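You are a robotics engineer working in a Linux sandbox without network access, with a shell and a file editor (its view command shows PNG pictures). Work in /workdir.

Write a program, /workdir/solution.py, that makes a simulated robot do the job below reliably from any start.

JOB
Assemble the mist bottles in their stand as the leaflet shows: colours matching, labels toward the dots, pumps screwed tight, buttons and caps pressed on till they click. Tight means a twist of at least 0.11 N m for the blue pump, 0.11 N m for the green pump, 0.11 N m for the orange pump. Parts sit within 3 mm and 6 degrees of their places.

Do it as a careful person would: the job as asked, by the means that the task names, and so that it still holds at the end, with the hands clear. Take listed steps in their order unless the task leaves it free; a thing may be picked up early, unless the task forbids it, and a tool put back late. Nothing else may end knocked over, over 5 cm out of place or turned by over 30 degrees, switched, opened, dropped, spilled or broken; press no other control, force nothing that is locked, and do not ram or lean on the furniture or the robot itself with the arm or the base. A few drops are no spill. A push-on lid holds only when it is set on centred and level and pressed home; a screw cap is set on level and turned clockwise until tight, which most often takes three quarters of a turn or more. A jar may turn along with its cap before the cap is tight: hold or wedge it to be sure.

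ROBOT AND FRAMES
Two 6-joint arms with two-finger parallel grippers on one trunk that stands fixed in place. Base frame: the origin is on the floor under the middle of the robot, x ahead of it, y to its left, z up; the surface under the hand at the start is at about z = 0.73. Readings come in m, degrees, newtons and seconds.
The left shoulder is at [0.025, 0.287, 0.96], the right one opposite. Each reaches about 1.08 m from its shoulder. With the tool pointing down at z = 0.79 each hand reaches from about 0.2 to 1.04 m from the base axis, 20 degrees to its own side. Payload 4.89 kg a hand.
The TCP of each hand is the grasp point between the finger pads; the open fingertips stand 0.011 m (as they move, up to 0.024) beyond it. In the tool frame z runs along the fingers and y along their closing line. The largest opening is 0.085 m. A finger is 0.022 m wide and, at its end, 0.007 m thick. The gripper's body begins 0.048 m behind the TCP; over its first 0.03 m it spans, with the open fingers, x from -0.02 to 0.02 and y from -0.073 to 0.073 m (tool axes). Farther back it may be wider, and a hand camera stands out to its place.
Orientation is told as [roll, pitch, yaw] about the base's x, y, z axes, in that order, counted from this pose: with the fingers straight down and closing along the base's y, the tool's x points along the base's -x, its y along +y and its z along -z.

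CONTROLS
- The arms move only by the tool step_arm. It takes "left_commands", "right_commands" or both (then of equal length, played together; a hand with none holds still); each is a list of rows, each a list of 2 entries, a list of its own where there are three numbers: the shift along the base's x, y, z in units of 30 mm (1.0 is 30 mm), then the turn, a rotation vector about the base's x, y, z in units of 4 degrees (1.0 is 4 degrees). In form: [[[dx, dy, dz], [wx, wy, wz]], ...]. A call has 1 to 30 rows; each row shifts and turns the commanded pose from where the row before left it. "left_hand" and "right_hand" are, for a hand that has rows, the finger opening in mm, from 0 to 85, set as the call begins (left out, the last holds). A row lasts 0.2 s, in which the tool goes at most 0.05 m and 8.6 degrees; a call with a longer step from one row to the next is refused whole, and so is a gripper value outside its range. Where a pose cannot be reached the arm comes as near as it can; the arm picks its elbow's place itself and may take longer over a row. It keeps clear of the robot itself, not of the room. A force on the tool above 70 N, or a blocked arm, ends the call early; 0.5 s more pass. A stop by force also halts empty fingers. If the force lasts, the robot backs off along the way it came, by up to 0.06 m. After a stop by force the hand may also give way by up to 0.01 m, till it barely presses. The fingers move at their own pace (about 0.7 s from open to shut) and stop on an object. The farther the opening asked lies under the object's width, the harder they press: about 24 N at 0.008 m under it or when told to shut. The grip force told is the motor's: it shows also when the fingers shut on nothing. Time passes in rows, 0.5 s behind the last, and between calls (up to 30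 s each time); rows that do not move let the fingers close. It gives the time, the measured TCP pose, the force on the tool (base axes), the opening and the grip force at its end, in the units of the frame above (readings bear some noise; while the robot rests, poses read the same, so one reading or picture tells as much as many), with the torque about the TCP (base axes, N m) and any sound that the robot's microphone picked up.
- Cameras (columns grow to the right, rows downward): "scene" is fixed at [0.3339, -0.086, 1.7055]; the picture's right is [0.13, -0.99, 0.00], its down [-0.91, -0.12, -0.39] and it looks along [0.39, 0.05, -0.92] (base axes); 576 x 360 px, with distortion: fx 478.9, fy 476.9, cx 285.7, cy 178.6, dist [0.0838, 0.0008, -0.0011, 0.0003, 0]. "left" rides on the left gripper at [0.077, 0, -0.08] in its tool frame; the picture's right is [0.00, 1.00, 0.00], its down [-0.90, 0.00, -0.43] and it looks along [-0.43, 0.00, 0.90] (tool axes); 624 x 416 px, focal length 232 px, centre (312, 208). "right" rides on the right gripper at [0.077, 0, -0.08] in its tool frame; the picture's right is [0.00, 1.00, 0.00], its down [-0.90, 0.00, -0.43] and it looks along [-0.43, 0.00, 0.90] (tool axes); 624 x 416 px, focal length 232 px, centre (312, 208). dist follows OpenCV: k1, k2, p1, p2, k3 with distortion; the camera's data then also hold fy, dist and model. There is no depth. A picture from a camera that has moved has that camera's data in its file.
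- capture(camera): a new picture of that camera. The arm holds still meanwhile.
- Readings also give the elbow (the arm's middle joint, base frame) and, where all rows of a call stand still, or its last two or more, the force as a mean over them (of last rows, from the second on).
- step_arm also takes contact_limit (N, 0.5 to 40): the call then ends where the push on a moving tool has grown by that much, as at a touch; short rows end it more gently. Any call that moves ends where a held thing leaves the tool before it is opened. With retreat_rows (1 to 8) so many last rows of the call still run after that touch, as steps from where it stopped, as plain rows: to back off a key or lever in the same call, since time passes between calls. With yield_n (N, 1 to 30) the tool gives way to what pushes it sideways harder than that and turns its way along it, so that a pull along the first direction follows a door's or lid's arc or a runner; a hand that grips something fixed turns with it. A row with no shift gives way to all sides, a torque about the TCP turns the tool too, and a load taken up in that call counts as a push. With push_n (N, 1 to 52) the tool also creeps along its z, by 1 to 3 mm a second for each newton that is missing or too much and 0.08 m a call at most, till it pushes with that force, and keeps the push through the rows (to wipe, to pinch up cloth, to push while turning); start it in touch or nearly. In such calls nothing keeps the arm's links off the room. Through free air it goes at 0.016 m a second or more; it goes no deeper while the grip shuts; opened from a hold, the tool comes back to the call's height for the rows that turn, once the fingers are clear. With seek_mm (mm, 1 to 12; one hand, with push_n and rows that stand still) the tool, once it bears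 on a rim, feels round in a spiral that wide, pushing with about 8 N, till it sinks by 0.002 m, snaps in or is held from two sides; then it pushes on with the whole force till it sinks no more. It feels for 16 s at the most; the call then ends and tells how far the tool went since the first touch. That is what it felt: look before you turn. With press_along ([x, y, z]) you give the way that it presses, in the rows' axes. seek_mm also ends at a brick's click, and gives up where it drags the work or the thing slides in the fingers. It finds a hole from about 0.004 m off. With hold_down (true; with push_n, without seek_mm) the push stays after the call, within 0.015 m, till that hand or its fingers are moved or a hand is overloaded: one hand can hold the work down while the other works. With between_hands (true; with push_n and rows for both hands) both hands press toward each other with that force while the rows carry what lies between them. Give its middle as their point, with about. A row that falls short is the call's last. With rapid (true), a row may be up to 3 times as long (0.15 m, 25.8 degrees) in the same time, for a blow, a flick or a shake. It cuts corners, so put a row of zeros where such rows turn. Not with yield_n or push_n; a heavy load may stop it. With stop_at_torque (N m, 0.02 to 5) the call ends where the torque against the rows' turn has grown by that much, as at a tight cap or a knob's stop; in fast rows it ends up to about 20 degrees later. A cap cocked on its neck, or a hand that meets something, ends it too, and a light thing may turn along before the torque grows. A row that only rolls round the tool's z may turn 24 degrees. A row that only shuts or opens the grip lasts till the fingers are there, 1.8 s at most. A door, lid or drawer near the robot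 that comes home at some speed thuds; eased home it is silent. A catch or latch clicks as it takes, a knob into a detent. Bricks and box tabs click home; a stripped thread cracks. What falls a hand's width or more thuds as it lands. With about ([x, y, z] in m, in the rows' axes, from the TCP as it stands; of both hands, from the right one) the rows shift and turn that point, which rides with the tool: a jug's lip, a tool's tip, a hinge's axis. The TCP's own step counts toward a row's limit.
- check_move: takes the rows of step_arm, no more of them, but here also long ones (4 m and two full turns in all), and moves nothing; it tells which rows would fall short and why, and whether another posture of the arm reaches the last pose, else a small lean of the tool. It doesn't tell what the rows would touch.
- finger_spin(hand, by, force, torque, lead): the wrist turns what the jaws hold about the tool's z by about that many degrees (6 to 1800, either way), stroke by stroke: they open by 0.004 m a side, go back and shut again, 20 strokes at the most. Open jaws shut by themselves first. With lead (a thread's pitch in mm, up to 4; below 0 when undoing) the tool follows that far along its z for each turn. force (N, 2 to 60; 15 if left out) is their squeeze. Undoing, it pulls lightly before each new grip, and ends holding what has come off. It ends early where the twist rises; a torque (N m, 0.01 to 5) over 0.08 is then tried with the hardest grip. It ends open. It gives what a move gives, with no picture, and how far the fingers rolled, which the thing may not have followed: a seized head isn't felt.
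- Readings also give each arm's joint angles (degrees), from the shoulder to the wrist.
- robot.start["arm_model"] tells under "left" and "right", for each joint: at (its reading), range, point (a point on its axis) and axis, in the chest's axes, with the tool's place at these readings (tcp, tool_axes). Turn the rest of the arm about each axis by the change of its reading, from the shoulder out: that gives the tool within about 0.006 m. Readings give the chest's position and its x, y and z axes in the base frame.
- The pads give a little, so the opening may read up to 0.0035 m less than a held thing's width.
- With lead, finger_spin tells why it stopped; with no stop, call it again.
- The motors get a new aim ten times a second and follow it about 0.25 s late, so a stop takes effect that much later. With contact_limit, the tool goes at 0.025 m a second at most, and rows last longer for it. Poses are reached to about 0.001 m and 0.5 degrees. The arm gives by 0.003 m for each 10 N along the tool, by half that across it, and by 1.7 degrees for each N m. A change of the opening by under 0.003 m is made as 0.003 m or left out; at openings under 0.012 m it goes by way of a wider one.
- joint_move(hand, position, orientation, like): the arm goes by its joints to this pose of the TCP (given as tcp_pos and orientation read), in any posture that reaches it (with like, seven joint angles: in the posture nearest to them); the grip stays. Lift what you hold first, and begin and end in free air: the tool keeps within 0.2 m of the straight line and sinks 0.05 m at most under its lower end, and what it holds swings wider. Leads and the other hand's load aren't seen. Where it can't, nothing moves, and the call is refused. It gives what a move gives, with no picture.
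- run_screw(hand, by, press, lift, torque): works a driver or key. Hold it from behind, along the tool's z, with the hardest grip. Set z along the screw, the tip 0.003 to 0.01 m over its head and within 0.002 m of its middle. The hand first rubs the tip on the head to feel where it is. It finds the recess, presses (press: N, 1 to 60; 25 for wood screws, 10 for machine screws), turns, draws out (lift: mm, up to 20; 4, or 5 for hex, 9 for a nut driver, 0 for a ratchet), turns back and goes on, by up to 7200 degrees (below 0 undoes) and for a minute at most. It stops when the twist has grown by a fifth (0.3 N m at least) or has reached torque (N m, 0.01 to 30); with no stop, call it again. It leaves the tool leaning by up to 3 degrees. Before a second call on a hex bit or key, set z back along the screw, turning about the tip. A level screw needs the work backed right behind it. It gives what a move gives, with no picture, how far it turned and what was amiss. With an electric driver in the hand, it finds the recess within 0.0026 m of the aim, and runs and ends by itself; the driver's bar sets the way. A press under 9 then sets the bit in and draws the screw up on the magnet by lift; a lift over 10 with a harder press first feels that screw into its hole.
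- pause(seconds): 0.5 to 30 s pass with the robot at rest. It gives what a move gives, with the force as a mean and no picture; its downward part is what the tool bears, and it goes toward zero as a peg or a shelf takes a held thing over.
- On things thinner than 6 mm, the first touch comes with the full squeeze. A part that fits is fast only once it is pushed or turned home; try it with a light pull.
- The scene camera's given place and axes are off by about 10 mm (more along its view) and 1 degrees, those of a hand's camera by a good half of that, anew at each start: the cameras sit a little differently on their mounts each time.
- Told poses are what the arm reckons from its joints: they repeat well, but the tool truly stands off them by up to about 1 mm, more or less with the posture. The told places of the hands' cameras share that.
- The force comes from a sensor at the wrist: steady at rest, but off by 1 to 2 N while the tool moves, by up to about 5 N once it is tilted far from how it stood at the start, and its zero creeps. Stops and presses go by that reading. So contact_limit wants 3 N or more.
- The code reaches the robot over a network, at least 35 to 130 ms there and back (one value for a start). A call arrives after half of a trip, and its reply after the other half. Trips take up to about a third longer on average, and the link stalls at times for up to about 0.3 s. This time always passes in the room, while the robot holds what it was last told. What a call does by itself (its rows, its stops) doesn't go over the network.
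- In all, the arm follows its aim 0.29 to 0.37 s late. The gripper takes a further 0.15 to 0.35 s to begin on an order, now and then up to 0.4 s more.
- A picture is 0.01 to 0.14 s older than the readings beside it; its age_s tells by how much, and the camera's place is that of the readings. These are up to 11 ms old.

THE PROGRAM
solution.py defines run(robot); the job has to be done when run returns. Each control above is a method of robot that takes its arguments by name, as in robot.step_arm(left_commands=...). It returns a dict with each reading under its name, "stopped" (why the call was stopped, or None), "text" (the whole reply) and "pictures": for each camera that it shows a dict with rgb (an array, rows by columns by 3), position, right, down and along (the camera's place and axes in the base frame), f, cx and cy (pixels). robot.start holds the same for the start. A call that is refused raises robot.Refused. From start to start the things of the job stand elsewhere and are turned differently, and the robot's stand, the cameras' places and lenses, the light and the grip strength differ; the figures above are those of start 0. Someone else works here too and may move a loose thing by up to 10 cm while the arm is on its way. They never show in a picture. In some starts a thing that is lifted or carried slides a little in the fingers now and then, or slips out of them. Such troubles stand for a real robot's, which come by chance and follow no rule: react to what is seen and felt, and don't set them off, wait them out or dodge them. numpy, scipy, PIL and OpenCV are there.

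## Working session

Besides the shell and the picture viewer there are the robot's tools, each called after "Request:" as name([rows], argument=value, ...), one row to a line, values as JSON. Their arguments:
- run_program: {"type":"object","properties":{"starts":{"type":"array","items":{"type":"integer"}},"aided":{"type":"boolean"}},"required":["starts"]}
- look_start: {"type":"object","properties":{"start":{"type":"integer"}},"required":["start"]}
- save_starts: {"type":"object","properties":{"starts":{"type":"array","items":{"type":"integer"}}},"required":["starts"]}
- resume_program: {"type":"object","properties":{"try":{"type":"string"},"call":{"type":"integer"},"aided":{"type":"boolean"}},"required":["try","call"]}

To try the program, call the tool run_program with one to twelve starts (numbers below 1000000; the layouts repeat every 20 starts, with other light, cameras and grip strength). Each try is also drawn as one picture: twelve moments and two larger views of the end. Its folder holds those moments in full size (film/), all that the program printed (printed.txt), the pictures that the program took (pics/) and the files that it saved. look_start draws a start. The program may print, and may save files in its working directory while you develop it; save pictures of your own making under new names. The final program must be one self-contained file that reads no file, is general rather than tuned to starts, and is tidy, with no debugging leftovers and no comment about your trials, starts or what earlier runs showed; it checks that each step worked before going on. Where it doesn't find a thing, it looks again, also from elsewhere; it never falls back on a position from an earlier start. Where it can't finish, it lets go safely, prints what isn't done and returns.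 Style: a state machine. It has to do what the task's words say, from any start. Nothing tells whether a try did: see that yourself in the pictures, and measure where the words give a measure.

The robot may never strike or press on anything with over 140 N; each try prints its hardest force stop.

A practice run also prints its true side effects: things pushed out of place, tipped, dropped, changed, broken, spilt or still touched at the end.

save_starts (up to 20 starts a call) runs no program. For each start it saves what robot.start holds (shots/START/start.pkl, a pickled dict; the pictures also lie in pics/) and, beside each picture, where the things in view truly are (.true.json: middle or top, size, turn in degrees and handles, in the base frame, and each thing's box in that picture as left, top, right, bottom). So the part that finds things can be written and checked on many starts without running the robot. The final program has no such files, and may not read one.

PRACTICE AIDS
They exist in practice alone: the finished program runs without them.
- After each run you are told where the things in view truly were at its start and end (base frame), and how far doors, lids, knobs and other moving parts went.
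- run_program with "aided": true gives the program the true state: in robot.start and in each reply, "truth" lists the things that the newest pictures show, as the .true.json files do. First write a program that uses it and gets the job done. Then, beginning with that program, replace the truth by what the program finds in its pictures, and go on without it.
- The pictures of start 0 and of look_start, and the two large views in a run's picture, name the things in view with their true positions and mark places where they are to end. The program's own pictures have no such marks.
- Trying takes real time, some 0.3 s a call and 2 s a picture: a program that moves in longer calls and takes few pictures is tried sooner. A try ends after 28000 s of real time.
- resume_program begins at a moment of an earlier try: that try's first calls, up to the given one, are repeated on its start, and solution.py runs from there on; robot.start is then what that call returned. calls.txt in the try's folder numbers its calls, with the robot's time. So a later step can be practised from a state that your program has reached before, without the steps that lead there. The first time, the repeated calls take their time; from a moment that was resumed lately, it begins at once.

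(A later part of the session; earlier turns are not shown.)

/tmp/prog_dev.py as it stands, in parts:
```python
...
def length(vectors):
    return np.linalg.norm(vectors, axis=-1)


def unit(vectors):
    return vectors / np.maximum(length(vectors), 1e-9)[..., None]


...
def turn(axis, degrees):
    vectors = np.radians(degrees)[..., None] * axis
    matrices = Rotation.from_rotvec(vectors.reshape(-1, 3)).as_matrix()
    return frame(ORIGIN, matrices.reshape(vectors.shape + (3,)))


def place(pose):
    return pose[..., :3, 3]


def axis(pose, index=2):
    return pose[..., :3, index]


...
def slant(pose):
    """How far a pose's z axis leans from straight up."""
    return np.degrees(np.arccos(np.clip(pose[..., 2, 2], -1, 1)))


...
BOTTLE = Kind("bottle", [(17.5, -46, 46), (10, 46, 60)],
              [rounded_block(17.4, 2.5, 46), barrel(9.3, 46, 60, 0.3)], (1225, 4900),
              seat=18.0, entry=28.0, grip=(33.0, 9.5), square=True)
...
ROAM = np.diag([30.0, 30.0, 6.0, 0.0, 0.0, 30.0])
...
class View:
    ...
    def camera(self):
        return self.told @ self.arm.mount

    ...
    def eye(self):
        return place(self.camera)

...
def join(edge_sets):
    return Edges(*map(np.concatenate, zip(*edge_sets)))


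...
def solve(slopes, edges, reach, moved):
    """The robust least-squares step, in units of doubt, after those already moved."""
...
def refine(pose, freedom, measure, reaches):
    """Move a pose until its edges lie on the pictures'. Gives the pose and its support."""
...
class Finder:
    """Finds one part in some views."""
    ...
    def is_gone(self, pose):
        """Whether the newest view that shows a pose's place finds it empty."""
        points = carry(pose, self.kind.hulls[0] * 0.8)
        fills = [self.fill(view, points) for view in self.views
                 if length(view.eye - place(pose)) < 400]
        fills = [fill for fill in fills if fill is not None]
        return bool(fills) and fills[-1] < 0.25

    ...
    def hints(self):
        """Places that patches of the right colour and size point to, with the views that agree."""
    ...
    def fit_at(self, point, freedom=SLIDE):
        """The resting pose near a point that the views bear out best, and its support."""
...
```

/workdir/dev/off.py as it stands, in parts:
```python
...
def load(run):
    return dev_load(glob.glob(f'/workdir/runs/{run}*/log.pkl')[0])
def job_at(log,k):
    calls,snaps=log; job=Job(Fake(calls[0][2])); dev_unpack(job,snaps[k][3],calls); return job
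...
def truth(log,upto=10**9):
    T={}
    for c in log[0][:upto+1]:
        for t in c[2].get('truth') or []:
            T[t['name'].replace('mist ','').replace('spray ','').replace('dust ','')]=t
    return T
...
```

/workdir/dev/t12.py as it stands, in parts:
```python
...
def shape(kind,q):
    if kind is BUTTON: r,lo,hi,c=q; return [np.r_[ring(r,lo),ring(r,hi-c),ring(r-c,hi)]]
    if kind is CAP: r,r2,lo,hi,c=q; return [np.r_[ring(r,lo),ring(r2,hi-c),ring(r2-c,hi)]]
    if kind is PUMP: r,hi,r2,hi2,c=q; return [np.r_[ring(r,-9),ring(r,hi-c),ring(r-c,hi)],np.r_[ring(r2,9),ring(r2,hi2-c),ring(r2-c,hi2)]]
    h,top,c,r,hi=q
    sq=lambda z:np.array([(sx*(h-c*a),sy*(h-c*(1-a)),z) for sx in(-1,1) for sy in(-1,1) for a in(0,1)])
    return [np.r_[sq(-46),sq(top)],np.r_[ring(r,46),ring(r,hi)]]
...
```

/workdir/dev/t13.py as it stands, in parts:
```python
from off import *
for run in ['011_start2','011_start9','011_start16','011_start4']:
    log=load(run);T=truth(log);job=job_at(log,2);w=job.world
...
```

```bash
cd /workdir/dev; cat > t14.py <<'E'
from off import *
for run in ['011_start2','011_start9','011_start16','011_start4']:
    log=load(run);T=truth(log);rows={'left':[],'right':[]}
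    for k,s in enumerate(log[1]):
        if s[1]!='LOOK': continue
        job=job_at(log,k);p=job.part;t=T[p.name];tr=1000*np.array(t['centre'])
        if length((place(p.pose)-tr)[:2])>9 or not job.close_views or (t['tilt']%90>3 and t['tilt']%90<87): continue
        best=max((refine(pose,ROAM,Finder(job.world,p,job.close_views).measure,(3,2,2)) for pose in [p.pose]+[p.pose@turn(X,180.)]*(p.kind.bore is not None)),key=lambda f:f[1]);p.pose=best[0]
        tr=tr-axis(p.pose)*{'bottle':7,'pump':-31.5}.get(p.kind.name,0)
        o=[]
        for v in job.close_views:
            fr=np.c_[v.camera[:3,:2].T*3,np.zeros((2,3))]
            q,b=refine(p.pose,fr,Finder(job.world,p,[v]).measure,(3,2,2));d=place(q)-place(p.pose)
            o.append('%s %.2f tilt %d'%((d@v.camera[:3,:2]).round(1),b,180-slant(v.tool)))
            rows[v.arm.name].append((p.name,v,p.pose,d))
        print(run[4:],p.name,job.arm.name[0],(place(p.pose)-tr).round(1),round(best[1],2),' | '.join(o))
    for h,R in rows.items():
        names=sorted({r[0] for r in R});A=[];B=[]
        for n,v,pose,d in R:
            C=v.camera[:3,:3];loc=(place(pose)-v.eye)@C;u=unit(loc);e=np.cross(u,X);e=unit(e)
            for w in(e,np.cross(u,e)):
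                a=np.zeros(6+3*len(names));a[:3]=w;a[3:6]=np.radians(np.cross(loc,w));i=6+3*names.index(n);a[i:i+3]=C@w
                A.append(a);B.append(d@C@w)
        A,B=np.array(A),np.array(B);x=np.linalg.solve(A.T@A+np.eye(A.shape[1])*.01,A.T@B)
        print('   ',h,'rms before',B.std().round(2),'after',(np.sqrt(((B-A@x)**2).sum()/max(1,len(B)-A.shape[1])*(len(B)-A.shape[1]+6)/len(B))).round(2),'mount change',x[:6])
E
python t14.py
```

```text
start2 green cap r [ 1.  -0.  -0.9] 0.59 [-0.6 -0.3] 0.41 tilt 36 | [-0.   0.2] 0.75 tilt 37 | [-0.1 -0.1] 0.67 tilt 25
start2 green button r [ 0.7 -0.3 -0.8] 0.63 [-0.6  0.2] 0.74 tilt 51 | [-0.   0.1] 0.83 tilt 51 | [-0.1 -0.2] 0.58 tilt 24
start2 orange button r [ 0.7  0.2 -1.1] 0.73 [0.  0.1] 0.70 tilt 37 | [ 0.2 -0.1] 0.78 tilt 36 | [0.2 0. ] 0.63 tilt 28
start2 blue cap r [ 0.5 -0.7 -0.7] 0.71 [-0.2 -0.1] 0.67 tilt 36 | [-0.2  0.2] 0.69 tilt 36 | [ 0.1 -0. ] 0.75 tilt 25
start2 blue button r [ 0.8 -0.2 -0.9] 0.68 [-0.3  0.1] 0.73 tilt 25 | [-0.5  0.1] 0.74 tilt 36 | [-0.2  0. ] 0.82 tilt 24
start2 orange bottle l [-0.6  1.4 -0.6] 0.53 [0.4 0.2] 0.50 tilt 28 | [0.1 0.2] 0.48 tilt 40 | [ 0.1 -0.1] 0.55 tilt 39
start2 blue bottle l [-0.7  0.9 -1.2] 0.57 [ 0.3 -0.3] 0.39 tilt 40 | [-0.1  0.2] 0.73 tilt 25 | [ 0. -0.] 0.59 tilt 31
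    left rms before 0.19 after 0.09 mount change [ 0.03 -0.17  0.77 -0.05  0.13  0.07]
    right rms before 0.21 after 0.15 mount change [-1.47 -1.05 -0.14 -0.47  0.54 -0.05]
start9 green button r [ 1.1  1.1 -1. ] 0.49 [-0. -0.] 0.67 tilt 37 | [-0.7  0.4] 0.49 tilt 25 | [ 0. -0.] 0.55 tilt 36
start9 blue button r [ 0.5  0.9 -1.3] 0.67 [-0.2  0.1] 0.74 tilt 36 | [-0.3  0.2] 0.69 tilt 36 | [ 0.1 -0.2] 0.73 tilt 25
start9 orange cap r [ 0.7  0.6 -1. ] 0.52 [-0.  -0.1] 0.70 tilt 36 | [-0.6 -0.1] 0.60 tilt 51 | [-0.  -0.1] 0.50 tilt 36
start9 orange pump r [ 0.5  0.9 -1.1] 0.56 [0. 0.] 0.51 tilt 36 | [ 0.  -0.1] 0.64 tilt 40 | [-0.4 -0. ] 0.60 tilt 40
start9 blue cap r [ 0.4  0.6 -1. ] 0.69 [0.2 0.1] 0.78 tilt 36 | [-0.1 -0. ] 0.64 tilt 51 | [ 0.1 -0.3] 0.75 tilt 51
start9 green bottle r [ 0.5  0.9 -1.4] 0.65 [-0.1  0.1] 0.61 tilt 36 | [-0.   0.2] 0.61 tilt 25 | [-0.1 -0.2] 0.72 tilt 39
start9 orange button l [ 0.2 -0.5 -0.7] 0.84 [-0.   0.1] 0.82 tilt 36 | [-0.1 -0. ] 0.85 tilt 24 | [ 0. -0.] 0.75 tilt 37
start9 orange bottle l [ 0.5 -1.2  0.5] 0.64 [0.  0.3] 0.74 tilt 36 | [-0.2 -0.3] 0.60 tilt 39 | [ 0.  -0.1] 0.66 tilt 36
start9 blue bottle l [ 0.3  0.1 -0.9] 0.58 [-0.2  0.1] 0.44 tilt 37 | [ 0.1 -0. ] 0.74 tilt 39 | [-0.1 -0.1] 0.52 tilt 31
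    left rms before 0.13 after 0.09 mount change [ 0.02  1.08  0.03  0.38 -0.03  0.08]
    right rms before 0.19 after 0.12 mount change [-0.71 -0.08  0.47  0.08  0.24  0.26]
start16 orange cap r [ 0.6 -1.3 -1.5] 0.6 [0.  0.1] 0.80 tilt 28 | [-0.7 -1.7] 0.66 tilt 31 | [-0.1 -0.4] 0.66 tilt 45
start16 orange pump r [ 1.4  0.4 -1.6] 0.56 [0.1 0.3] 0.46 tilt 44 | [-0.2  0.1] 0.68 tilt 39 | [ 0.  -0.1] 0.59 tilt 28
start16 orange button r [ 0.8  0.4 -1.1] 0.6 [-0.  -0.2] 0.72 tilt 25 | [0.  0.1] 0.81 tilt 36 | [ 0.7 -0.5] 0.70 tilt 51
start16 green button r [ 0.3  0.3 -2.3] 0.78 [-0.2 -0. ] 0.85 tilt 25 | [-0.1  0.1] 0.83 tilt 24 | [-0.1 -0.1] 0.71 tilt 25
start16 green bottle r [ 0.7  0.6 -3. ] 0.48 [-0.5  0.4] 0.56 tilt 25 | [ 0.3 -0.5] 0.59 tilt 40 | [-0.3 -0.7] 0.43 tilt 24
start16 blue bottle l [ 0.3 -0.4 -1. ] 0.61 [-0.1  0.1] 0.58 tilt 25 | [-0.1 -1. ] 0.60 tilt 40 | [ 0.1 -0. ] 0.74 tilt 39
start16 orange bottle l [-0.3  0.1 -0.2] 0.6 [-0.1 -0.1] 0.58 tilt 24 | [ 0.1 -0.5] 0.56 tilt 40 | [0.2 0.4] 0.75 tilt 36
    left rms before 0.32 after 0.08 mount change [-0.08  0.37 -0.42  0.2  -0.3   0.43]
    right rms before 0.41 after 0.15 mount change [ 1.02 -0.35  0.6   0.01 -0.48  0.43]
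start4 blue button r [-0.4  0.1 -1. ] 0.86 [0.1 0.1] 0.86 tilt 36 | [ 0.2 -0.1] 0.85 tilt 36 | [ 0. -0.] 0.85 tilt 24
start4 orange cap r [ 0.3  2.3 -0.2] 0.64 [-0.  0.] 0.78 tilt 36 | [ 0.  -0.1] 0.47 tilt 36 | [-0.1  0. ] 0.60 tilt 24
start4 orange pump r [-0.6  0.1 -0. ] 0.56 [0.1 0.1] 0.46 tilt 24 | [-0.2  0.2] 0.66 tilt 40 | [-0.  -0.3] 0.61 tilt 40
start4 green button r [-0.8  0.3 -1.1] 0.79 [0.4 0.1] 0.66 tilt 25 | [-0.  -0.1] 0.84 tilt 25 | [0.1 0.1] 0.86 tilt 44
start4 green bottle l [ 0.9  1.  -1.1] 0.56 [-0.1 -0.2] 0.56 tilt 24 | [0.1 0.1] 0.50 tilt 25 | [-0.3 -0.1] 0.61 tilt 40
start4 orange bottle l [ 1.6 -0.2  0.2] 0.58 [-0. -0.] 0.58 tilt 28 | [0.2 0.1] 0.67 tilt 25 | [-0.6  0.5] 0.58 tilt 36
start4 blue bottle l [ 1.1  0.7 -0.5] 0.56 [0.  0.2] 0.58 tilt 36 | [-0.2 -0.1] 0.61 tilt 40 | [0.5 0.2] 0.50 tilt 25
    left rms before 0.24 after 0.16 mount change [-2.51 -1.19  0.02 -0.34  0.71  0.25]
    right rms before 0.13 after 0.09 mount change [ 0.98 -0.16  0.5  -0.08 -0.33 -0.17]
```

```bash
cd /workdir/dev; cat > t15.py <<'E'
from off import *
import time
for run in sys.argv[1:]:
    log=load(run);T=truth(log);job=job_at(log,2);w=job.world
    print(run,len(job.views))
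    for p in w.parts: p.pose=None
    for p in w.parts:
        t0=time.time();f=Finder(w,p,job.views);tr=1000*np.array(T[p.name]['centre']);o=[];best=None
        for point,views in f.hints():
            n=len(views);views=sorted(views,key=lambda v:length(v.eye-point))[:3]
            pose,b=Finder(w,p,views).fit_at(point);ok=length((place(pose)-tr)[:2])<9
            o.append('%s%s z%d n%d b%.2f%s'%('*' if ok else '',place(pose)[:2].round(),pose[2,3],n,b,' gone' if f.is_gone(pose) else ''))
            if ok and p.kind is BOTTLE and best is None: best=pose
        p.pose=best
        print('  ',p.name,'%.1fs'%(time.time()-t0),' | '.join(o))
E
python t15.py 011_start2 011_start16 011_start4 011_start9
```

```text
011_start2 14
   blue bottle 2.8s [606. 216.] z758 n3 b0.17 | *[590. 244.] z787 n3 b0.66 | [ 502. -243.] z758 n7 b0.07 gone
   green bottle 1.6s *[670. 144.] z787 n7 b0.55 | [694. 160.] z758 n2 b0.61 | [ 870. -331.] z775 n1 b0.20
   orange bottle 1.2s *[726. 201.] z787 n4 b0.56 | [745. 230.] z758 n2 b0.26 | [794. 275.] z775 n2 b0.27
   blue pump 0.9s [ 506. -232.] z753 n8 b0.36 | *[ 703. -330.] z838 n3 b0.56
   green pump 1.4s *[ 701. -219.] z838 n6 b0.55 | [ 580. -370.] z753 n5 b0.34 | [ 576. -399.] z741 n4 b0.21
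   orange pump 1.1s *[ 701. -275.] z838 n5 b0.50 | [ 761. -290.] z753 n3 b0.50 | [ 779. -306.] z741 n3 b0.48
   blue button 0.6s *[ 464. -151.] z748 n9 b0.58 | [ 454. -156.] z736 n6 b0.38 | [ 521. -241.] z748 n1 b0.56
   green button 0.3s *[ 427. -331.] z736 n4 b0.75
   orange button 0.7s *[ 740. -324.] z748 n5 b0.66 | [ 564. -119.] z784 n3 b0.31 | [564.   7.] z784 n2 b0.32
   blue cap 0.6s *[ 510. -234.] z752 n8 b0.65 | [ 700. -329.] z843 n3 b0.33
   green cap 1.3s [ 701. -220.] z840 n6 b0.34 | *[ 579. -374.] z752 n5 b0.62 | [ 576. -391.] z740 n4 b0.39
   orange cap 0.9s [ 701. -272.] z843 n5 b0.37 | *[ 763. -289.] z752 n3 b0.63 | [ 785. -308.] z740 n3 b0.43
011_start16 13
   blue bottle 0.8s *[609. 215.] z786 n4 b0.70 | [599. 236.] z757 n1 b0.23 | [582. 297.] z745 n1 b0.29
   green bottle 1.6s *[706. -39.] z786 n8 b0.52 | [737. -43.] z757 n5 b0.25 | [ 521. -188.] z757 n7 b0.11 gone
   orange bottle 0.7s *[774. 264.] z786 n4 b0.80 | [808. 305.] z774 n2 b0.45 | *[761. 259.] z786 n1 b0.21
   blue pump 0.6s [ 542. -252.] z753 n6 b0.38 | *[ 749. -333.] z837 n2 b0.59
   green pump 0.7s [ 529. -189.] z753 n8 b0.42 | *[ 750. -222.] z837 n5 b0.55
   orange pump 0.7s *[ 749. -278.] z837 n2 b0.64 | [ 786. -319.] z753 n2 b0.42 | [ 634. -113.] z789 n1 b0.39
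   blue button 0.1s 
   green button 0.6s *[ 504. -136.] z747 n8 b0.56 | *[ 505. -138.] z735 n4 b0.63 | [ 536. -194.] z747 n1 b0.64
   orange button 0.9s *[ 506. -220.] z747 n6 b0.62 | [ 614. -124.] z783 n4 b0.36 | [ 498. -228.] z735 n3 b0.52
   blue cap 0.8s *[ 545. -252.] z751 n6 b0.63 | [ 748. -331.] z839 n2 b0.33 | [ 753. -338.] z839 n2 b0.32
   green cap 0.7s *[ 526. -190.] z751 n8 b0.70 | [ 748. -220.] z842 n5 b0.28
   orange cap 0.8s [ 748. -276.] z839 n2 b0.40 | *[ 792. -321.] z751 n3 b0.61 | [ 747. -277.] z842 n2 b0.35
011_start4 13
   blue bottle 1.2s *[566. 280.] z787 n4 b0.55 | [555. 312.] z758 n2 b0.19 | [562. 267.] z758 n2 b0.19
   green bottle 1.1s *[756. 166.] z787 n9 b0.65 | [784. 188.] z758 n6 b0.22 | [ 914. -228.] z775 n2 b0.15
   orange bottle 1.8s *[419. 243.] z746 n4 b0.62 | [449. 210.] z775 n3 b0.07 | [ 897. -312.] z775 n1 b0.10
   blue pump 1.8s [ 538. -253.] z754 n4 b0.44 | *[ 753. -229.] z838 n2 b0.55 | [ 537. -277.] z742 n3 b0.30
   green pump 0.7s *[ 752. -119.] z838 n5 b0.68 | [ 719. -313.] z742 n2 b0.36
   orange pump 1.5s [ 695. -185.] z754 n8 b0.33 | *[ 753. -175.] z838 n3 b0.57 | [242.  51.] z742 n1 b0.28
   blue button 0.4s *[ 601. -252.] z748 n4 b0.70
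   green button 0.7s *[625. -87.] z748 n10 b0.64 | [ 727. -344.] z736 n1 b0.37 | [ 726. -311.] z736 n2 b0.27
   orange button 0.8s *[ 515. -115.] z748 n6 b0.68 | [ 505. -122.] z736 n3 b0.36 | [631.  46.] z784 n2 b0.32 gone
   blue cap 0.9s *[ 542. -255.] z752 n4 b0.63 | [ 752. -230.] z840 n2 b0.32 | [ 752. -230.] z840 n2 b0.32
   green cap 0.9s [ 752. -117.] z843 n5 b0.32 | [631. -92.] z752 n7 b0.13 | [ 720. -317.] z740 n3 b0.30
   orange cap 0.9s *[ 692. -184.] z752 n8 b0.61 | [ 745. -169.] z840 n3 b0.39 | [ 752. -171.] z843 n2 b0.53
011_start9 13
   blue bottle 1.1s [675. 364.] z758 n4 b0.49 | *[655. 343.] z786 n3 b0.46 | *[657. 341.] z786 n2 b0.79
   green bottle 1.4s *[731.  -4.] z786 n9 b0.50 | [761.  -5.] z758 n5 b0.18 | [ 921. -242.] z774 n2 b0.17
   orange bottle 2.0s *[435. 182.] z746 n5 b0.50 | [462. 188.] z774 n2 b0.19 | [404. 178.] z774 n3 b0.22
   blue pump 0.9s [635. -77.] z753 n10 b0.32 | *[ 751. -230.] z837 n3 b0.57
   green pump 1.0s *[ 751. -122.] z837 n7 b0.50 | [ 847. -289.] z741 n3 b0.34 | [ 833. -267.] z753 n3 b0.26
   orange pump 1.1s *[ 753. -178.] z837 n5 b0.56 | [ 621. -239.] z753 n5 b0.39 | [628.  45.] z789 n2 b0.23
   blue button 0.6s *[ 514. -265.] z747 n4 b0.76 | [ 506. -279.] z735 n3 b0.52 | [637. -77.] z747 n1 b0.45
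   green button 0.7s *[ 693. -306.] z735 n6 b0.57 | [ 689. -283.] z747 n5 b0.16 | [ 850. -297.] z735 n2 b0.33
   orange button 0.8s *[542.  69.] z747 n10 b0.54 | [619.  46.] z783 n2 b0.16 | [619. 102.] z783 n1 b0.34
   blue cap 1.2s *[635. -80.] z751 n10 b0.58 | [ 748. -230.] z843 n3 b0.36 | [ 509. -265.] z755 n2 b0.25
   green cap 0.9s [ 749. -120.] z843 n7 b0.33 | [ 846. -288.] z739 n3 b0.29 | [ 824. -263.] z751 n3 b0.19
   orange cap 1.0s [ 753. -178.] z839 n5 b0.40 | *[ 618. -240.] z751 n5 b0.72 | [625.  50.] z787 n3 b0.20 gone
```

```bash
cd /workdir; ls; wc -l dev/src/*.py dev/*.py; cat dev/src/10_head.py dev/src/20_geometry.py dev/src/30_things.py
```

```text
dev
pics
runs
shots
solution.py
start0
   19 dev/src/10_head.py
  120 dev/src/20_geometry.py
  153 dev/src/30_things.py
  172 dev/src/40_arm.py
  303 dev/src/50_vision.py
  127 dev/src/60_parts.py
  216 dev/src/70_planning.py
  181 dev/src/80_job.py
   31 dev/src/99_collect.py
   40 dev/base.py
    8 dev/build.py
   12 dev/lg.py
   14 dev/list.py
   12 dev/mont.py
   32 dev/off.py
   21 dev/sheet.py
    9 dev/t1.py
   22 dev/t10.py
   14 dev/t11.py
   50 dev/t12.py
   12 dev/t13.py
   25 dev/t14.py
   15 dev/t15.py
   69 dev/t2.py
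   13 dev/t3.py
   21 dev/t4.py
    8 dev/t5.py
   36 dev/t6.py
   85 dev/tail.py
 1840 total
"""Assemble three mist bottles in their stand: bottles, then pumps, buttons and caps.

Lengths are in mm and angles in degrees. Poses are 4 x 4 matrices in the base frame. A box is the
4 x 4 matrix that maps the cube from -1 to 1 onto it.
"""
import enum
import itertools
from collections import namedtuple

import cv2
import numpy as np
from scipy.ndimage import gaussian_filter, uniform_filter1d
from scipy.spatial.transform import Rotation


class Setback(Exception):
    """A step did not work out."""


# ---------------------------------------------------------------------------------------- geometry

X, Y, Z = np.eye(3)
ORIGIN = np.zeros(3)
CUBE = np.array(list(itertools.product((-1.0, 1.0), repeat=3)))
NO_BOXES = np.zeros((0, 4, 4))
inv = np.linalg.inv


def length(vectors):
    return np.linalg.norm(vectors, axis=-1)


def unit(vectors):
    return vectors / np.maximum(length(vectors), 1e-9)[..., None]


def ramp(value, low, high):
    return np.clip((value - low) / (high - low), 0, 1)


def frame(position, rotation=np.eye(3)):
    position = np.asarray(position, float)
    pose = np.zeros(np.broadcast_shapes(position.shape[:-1], rotation.shape[:-2]) + (4, 4))
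    pose[..., :3, :3], pose[..., :3, 3], pose[..., 3, 3] = rotation, position, 1
    return pose


def shift(x, y, z):
    return frame(np.stack(np.broadcast_arrays(x, y, z), -1))


def turn(axis, degrees):
    vectors = np.radians(degrees)[..., None] * axis
    matrices = Rotation.from_rotvec(vectors.reshape(-1, 3)).as_matrix()
    return frame(ORIGIN, matrices.reshape(vectors.shape + (3,)))


def place(pose):
    return pose[..., :3, 3]


def axis(pose, index=2):
    return pose[..., :3, index]


def heading(pose):
    return np.degrees(np.arctan2(pose[..., 1, 0], pose[..., 0, 0]))


def slant(pose):
    """How far a pose's z axis leans from straight up."""
    return np.degrees(np.arccos(np.clip(pose[..., 2, 2], -1, 1)))


def angle_between(a, b):
    trace = (a[..., :3, :3] * b[..., :3, :3]).sum((-1, -2))
    return np.degrees(np.arccos(np.clip((trace - 1) / 2, -1, 1)))


def carry(pose, points):
    return points @ np.swapaxes(pose[..., :3, :3], -1, -2) + pose[..., None, :3, 3]


def twisted(pose, twist):
    """The pose, shifted by twist[:3] and turned about its own origin by twist[3:]."""
    rotation = Rotation.from_rotvec(twist[3:], degrees=True).as_matrix()
    return frame(place(pose) + twist[:3], rotation @ pose[:3, :3])


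def tool_pose(position, yaw=0.0, pitch=0.0, roll=0.0):
    return frame(position) @ turn(Z, yaw) @ turn(Y, pitch) @ turn(X, roll) @ turn(Y, 180.0)


def box(x, y, z):
    """A box from its three ranges; a single number stands for a range from -it to it."""
    low, high = np.array([(-r, r) if np.isscalar(r) else sorted(r) for r in (x, y, z)], float).T
    return frame((low + high) / 2, np.diag((high - low) / 2))


def beam(start, end, across, half_width):
    """Boxes that run from start to end and stand out beyond both by their half width."""
    along = unit(end - start)
    sides = [across * half_width, np.cross(along, across) * half_width]
    return frame((start + end) / 2, np.stack(sides + [(end - start) / 2 + along * half_width], -1))


def corners(boxes):
    return carry(boxes, CUBE).reshape(-1, 3)


def clearance(bodies, obstacles, far=40.0):
    """The least gap, up to far, between each body (a stack of boxes) and the obstacles."""
    gaps = np.full(len(bodies), far)
    reach_b = np.abs(obstacles[:, :3, :3]).sum(-1)
    for first in range(0, len(bodies), 200):
        chunk = bodies[first:first + 200]
        reach_a = np.abs(chunk[..., :3, :3]).sum(-1)
        apart = np.abs(place(chunk)[:, :, None] - place(obstacles)) - reach_a[:, :, None] - reach_b
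        body, piece, other = np.nonzero(apart.max(-1) < far)
        a, b = chunk[body, piece], obstacles[other]
        edges_a, edges_b = (unit(np.swapaxes(m[:, :3, :3], 1, 2)) for m in (a, b))
        crossed = np.cross(edges_a[:, :, None], edges_b[:, None]).reshape(-1, 9, 3)
        normals = np.concatenate([edges_a, edges_b, unit(crossed + 1e-6 * edges_b[:, 2:])], 1)
        gap = np.abs(normals @ (place(a) - place(b))[..., None])[..., 0]
        gap -= np.abs(normals @ a[:, :3, :3]).sum(-1) + np.abs(normals @ b[:, :3, :3]).sum(-1)
        np.minimum.at(gaps, first + body, gap.max(-1, initial=-far))
    return gaps


def hidden(eyes, points, boxes):
    """Whether a box lies on the line from each eye to its point."""
    inverse = inv(boxes)
    start = np.einsum("bij,...j->...bi", inverse[:, :3, :3], eyes) + place(inverse)
    step = np.einsum("bij,...j->...bi", inverse[:, :3, :3], points - eyes) + 1e-12
    one, two = (-1 - start) / step, (1 - start) / step
    enter, leave = np.minimum(one, two).max(-1), np.maximum(one, two).min(-1)
    return ((enter < leave) & (enter < 0.995) & (leave > 0)).any(-1)


# -------------------------------------------------------------------------------------- the things

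COLOURS = ("blue", "green", "orange")
TABLE_Z = 730.0

# The board's frame lies in the middle of its top.
BOARD_HALF = np.array([160.0, 330.0])
BOARD_THICKNESS = 12.0
TABLE = box((-450, 400), 900, (-60, -BOARD_THICKNESS))
BOARD = box(BOARD_HALF[0], BOARD_HALF[1], (-BOARD_THICKNESS, 0))
RACK = shift(85, -225, 0) @ np.array([box(16, 83, (80, 88)),
                                      box(16, (75, 83), (0, 80)), box(16, (-83, -75), (0, 80))])
LEAFLET = np.array([shift(170, 0, -BOARD_THICKNESS) @ turn(Y, 27.0) @ box((0, 60), 212, (0, 302)),
                    box((400, 500), 900, (-60, 700))])
UNKNOWN_SPACE = box((-380, 200), 520, (0, 124))

# The stand's frame lies in the middle of its top, with the dots toward -x.
STAND_HALF = np.array([38.0, 98.0])
STAND_HEIGHT = 36.0
STAND = box(STAND_HALF[0], STAND_HALF[1], (-STAND_HEIGHT, 0))
SLOTS = (-62.0, 0.0, 62.0)
POCKET_X, POCKET_HALF = 6.0, 18.05
DOT_X, DOT_RADIUS = -25.0, 8.0

TIGHT_TORQUE = 0.22
THREAD_LEAD, THREAD_TRAVEL = 3.0, 6.0


def ring(radius, z, count=24):
    angles = np.arange(count) * 2 * np.pi / count
    return np.c_[radius * np.cos(angles), radius * np.sin(angles), np.full(count, float(z))]


def barrel(radius, bottom, top, chamfer):
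    return np.r_[ring(radius, bottom), ring(radius, top - chamfer), ring(radius - chamfer, top)]


def rounded_block(half, rounding, half_length):
    edge = ring(rounding, 0, 12) @ turn(Z, 15.0)[:3, :3]
    edge += np.sign(edge) * (half - rounding)
    return np.r_[edge - half_length * Z, edge + half_length * Z]


class Kind:
    """A kind of part. Its frame lies in the middle of the body that the fingers take, z up as
    assembled and a bottle's label toward -x.

    pieces: half width, bottom and top of the body and of what is on it
    hulls: corner points of the convex solids that show its colour
    areas: the least and the greatest area of their outline
    seat: height of the frame over the stand's top when assembled
    entry: height over the seat at which the part is clear of what takes it
    grip: the point on the axis that the pads take, and how far the fingertips reach beyond it
    bore: radius of the hole in its lower end
    """

    def __init__(self, name, pieces, hulls, areas, seat, entry, grip, bore=None, square=False):
        self.name, self.hulls, self.areas, self.seat = name, hulls, areas, seat
        self.entry, self.grip, self.bore, self.square = entry, grip, bore, square
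        self.radius, _, self.half_length = pieces[0]
        self.boxes = np.array([box(half, half, (low, high)) for half, low, high in pieces])
        self.points = np.concatenate(hulls)


BOTTLE = Kind("bottle", [(17.5, -46, 46), (10, 46, 60)],
              [rounded_block(17.4, 2.5, 46), barrel(9.3, 46, 60, 0.3)], (1225, 4900),
              seat=18.0, entry=28.0, grip=(33.0, 9.5), square=True)
PUMP = Kind("pump", [(12.8, -9, 9), (8.75, 9, 18), (2.5, 18, 26), (1.5, -89, -9)],
            [barrel(12.7, -9, 9, 0.8), barrel(8.2, 9, 18, 0.8)], (500, 750),
            seat=73.5, entry=94.0, grip=(0.0, 7.0))
BUTTON = Kind("button", [(7, -7, 7)], [barrel(6.9, -7, 7, 0.7)], (154, 250),
              seat=99.0, entry=8.0, grip=(0.0, 4.5), bore=2.7)
CAP = Kind("cap", [(11, -14.5, 14.5)], [barrel(10.9, -14.4, 14.4, 1.1)], (380, 740),
           seat=97.0, entry=24.0, grip=(0.0, 7.0), bore=8.75)
KINDS = (BOTTLE, PUMP, BUTTON, CAP)


class Part:
    def __init__(self, kind, colour):
        self.kind, self.colour = kind, colour
        self.name = f"{colour} {kind.name}"
        self.pose = None          # None while it is held or its place is unknown
        self.last_place = None
        self.mounted = False      # on its column of the stand
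        self.done = False
        self.attempts = 0


class World:
    """What is known of the board, the stand and the parts."""

    def __init__(self):
        self.board = None
        self.stand = None
        self.slots = {}
        self.surveyed = False
        self.parts = [Part(kind, colour) for kind in KINDS for colour in COLOURS]

    def seat(self, part):
        rise = THREAD_TRAVEL if part.kind is PUMP and not part.done else 0.0
        return self.stand @ shift(POCKET_X, self.slots[part.colour], part.kind.seat + rise)

    def set_stand(self, pose):
        self.stand = pose
        for part in self.parts:
            if part.mounted:
                part.pose = self.seat(part)

    def floor(self):
        return self.board @ np.array([TABLE, BOARD])

    def fixtures(self):
        stand = NO_BOXES if self.stand is None else self.stand @ STAND[None]
        return np.concatenate([self.board @ RACK, self.board @ LEAFLET, stand])

    def part_boxes(self, without=()):
        return np.concatenate([NO_BOXES] + [part.pose @ part.kind.boxes for part in self.parts
                                            if part.pose is not None and part not in without])

    def things(self, without=()):
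        return np.concatenate([self.fixtures(), self.part_boxes(without)])

    def hazards(self, without=()):
        """All that stands on the floor; before the survey, all the room that it might take."""
        unknown = NO_BOXES if self.surveyed else self.board @ UNKNOWN_SPACE[None]
        return np.concatenate([self.things(without), unknown])

    def column(self, part):
        """The stand and the mounted parts that a part goes on."""
        others = [other for other in self.parts
                  if other is part or other.colour != part.colour or not other.mounted]
        return np.concatenate([self.stand @ STAND[None], self.part_boxes(others)])

    def beneath(self, part):
        """The things that lie straight under a part's middle."""
        things = self.things([part])
        local = carry(inv(things), place(part.pose)[None])[:, 0]
        return things[(np.abs(local[:, :2]) < 1).all(1) & (local[:, 2] > 1)]

    def height(self, points):
        """The height of the board or the table under each point."""
        local = carry(inv(self.board), np.atleast_2d(points))
        on_board = (np.abs(local[:, :2]) <= BOARD_HALF).all(1)
        return self.board[2, 3] - np.where(on_board, 0.0, BOARD_THICKNESS)

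    def same_colour(self, part):
        """Corner points of the other known things in the colour of a part."""
        hulls = [carry(other.pose, hull) for other in self.parts for hull in other.kind.hulls
                 if other is not part and other.colour == part.colour and other.pose is not None]
        dot = self.stand @ shift(DOT_X, self.slots[part.colour], 0)
        return hulls + [carry(dot, ring(DOT_RADIUS, 0))]
```

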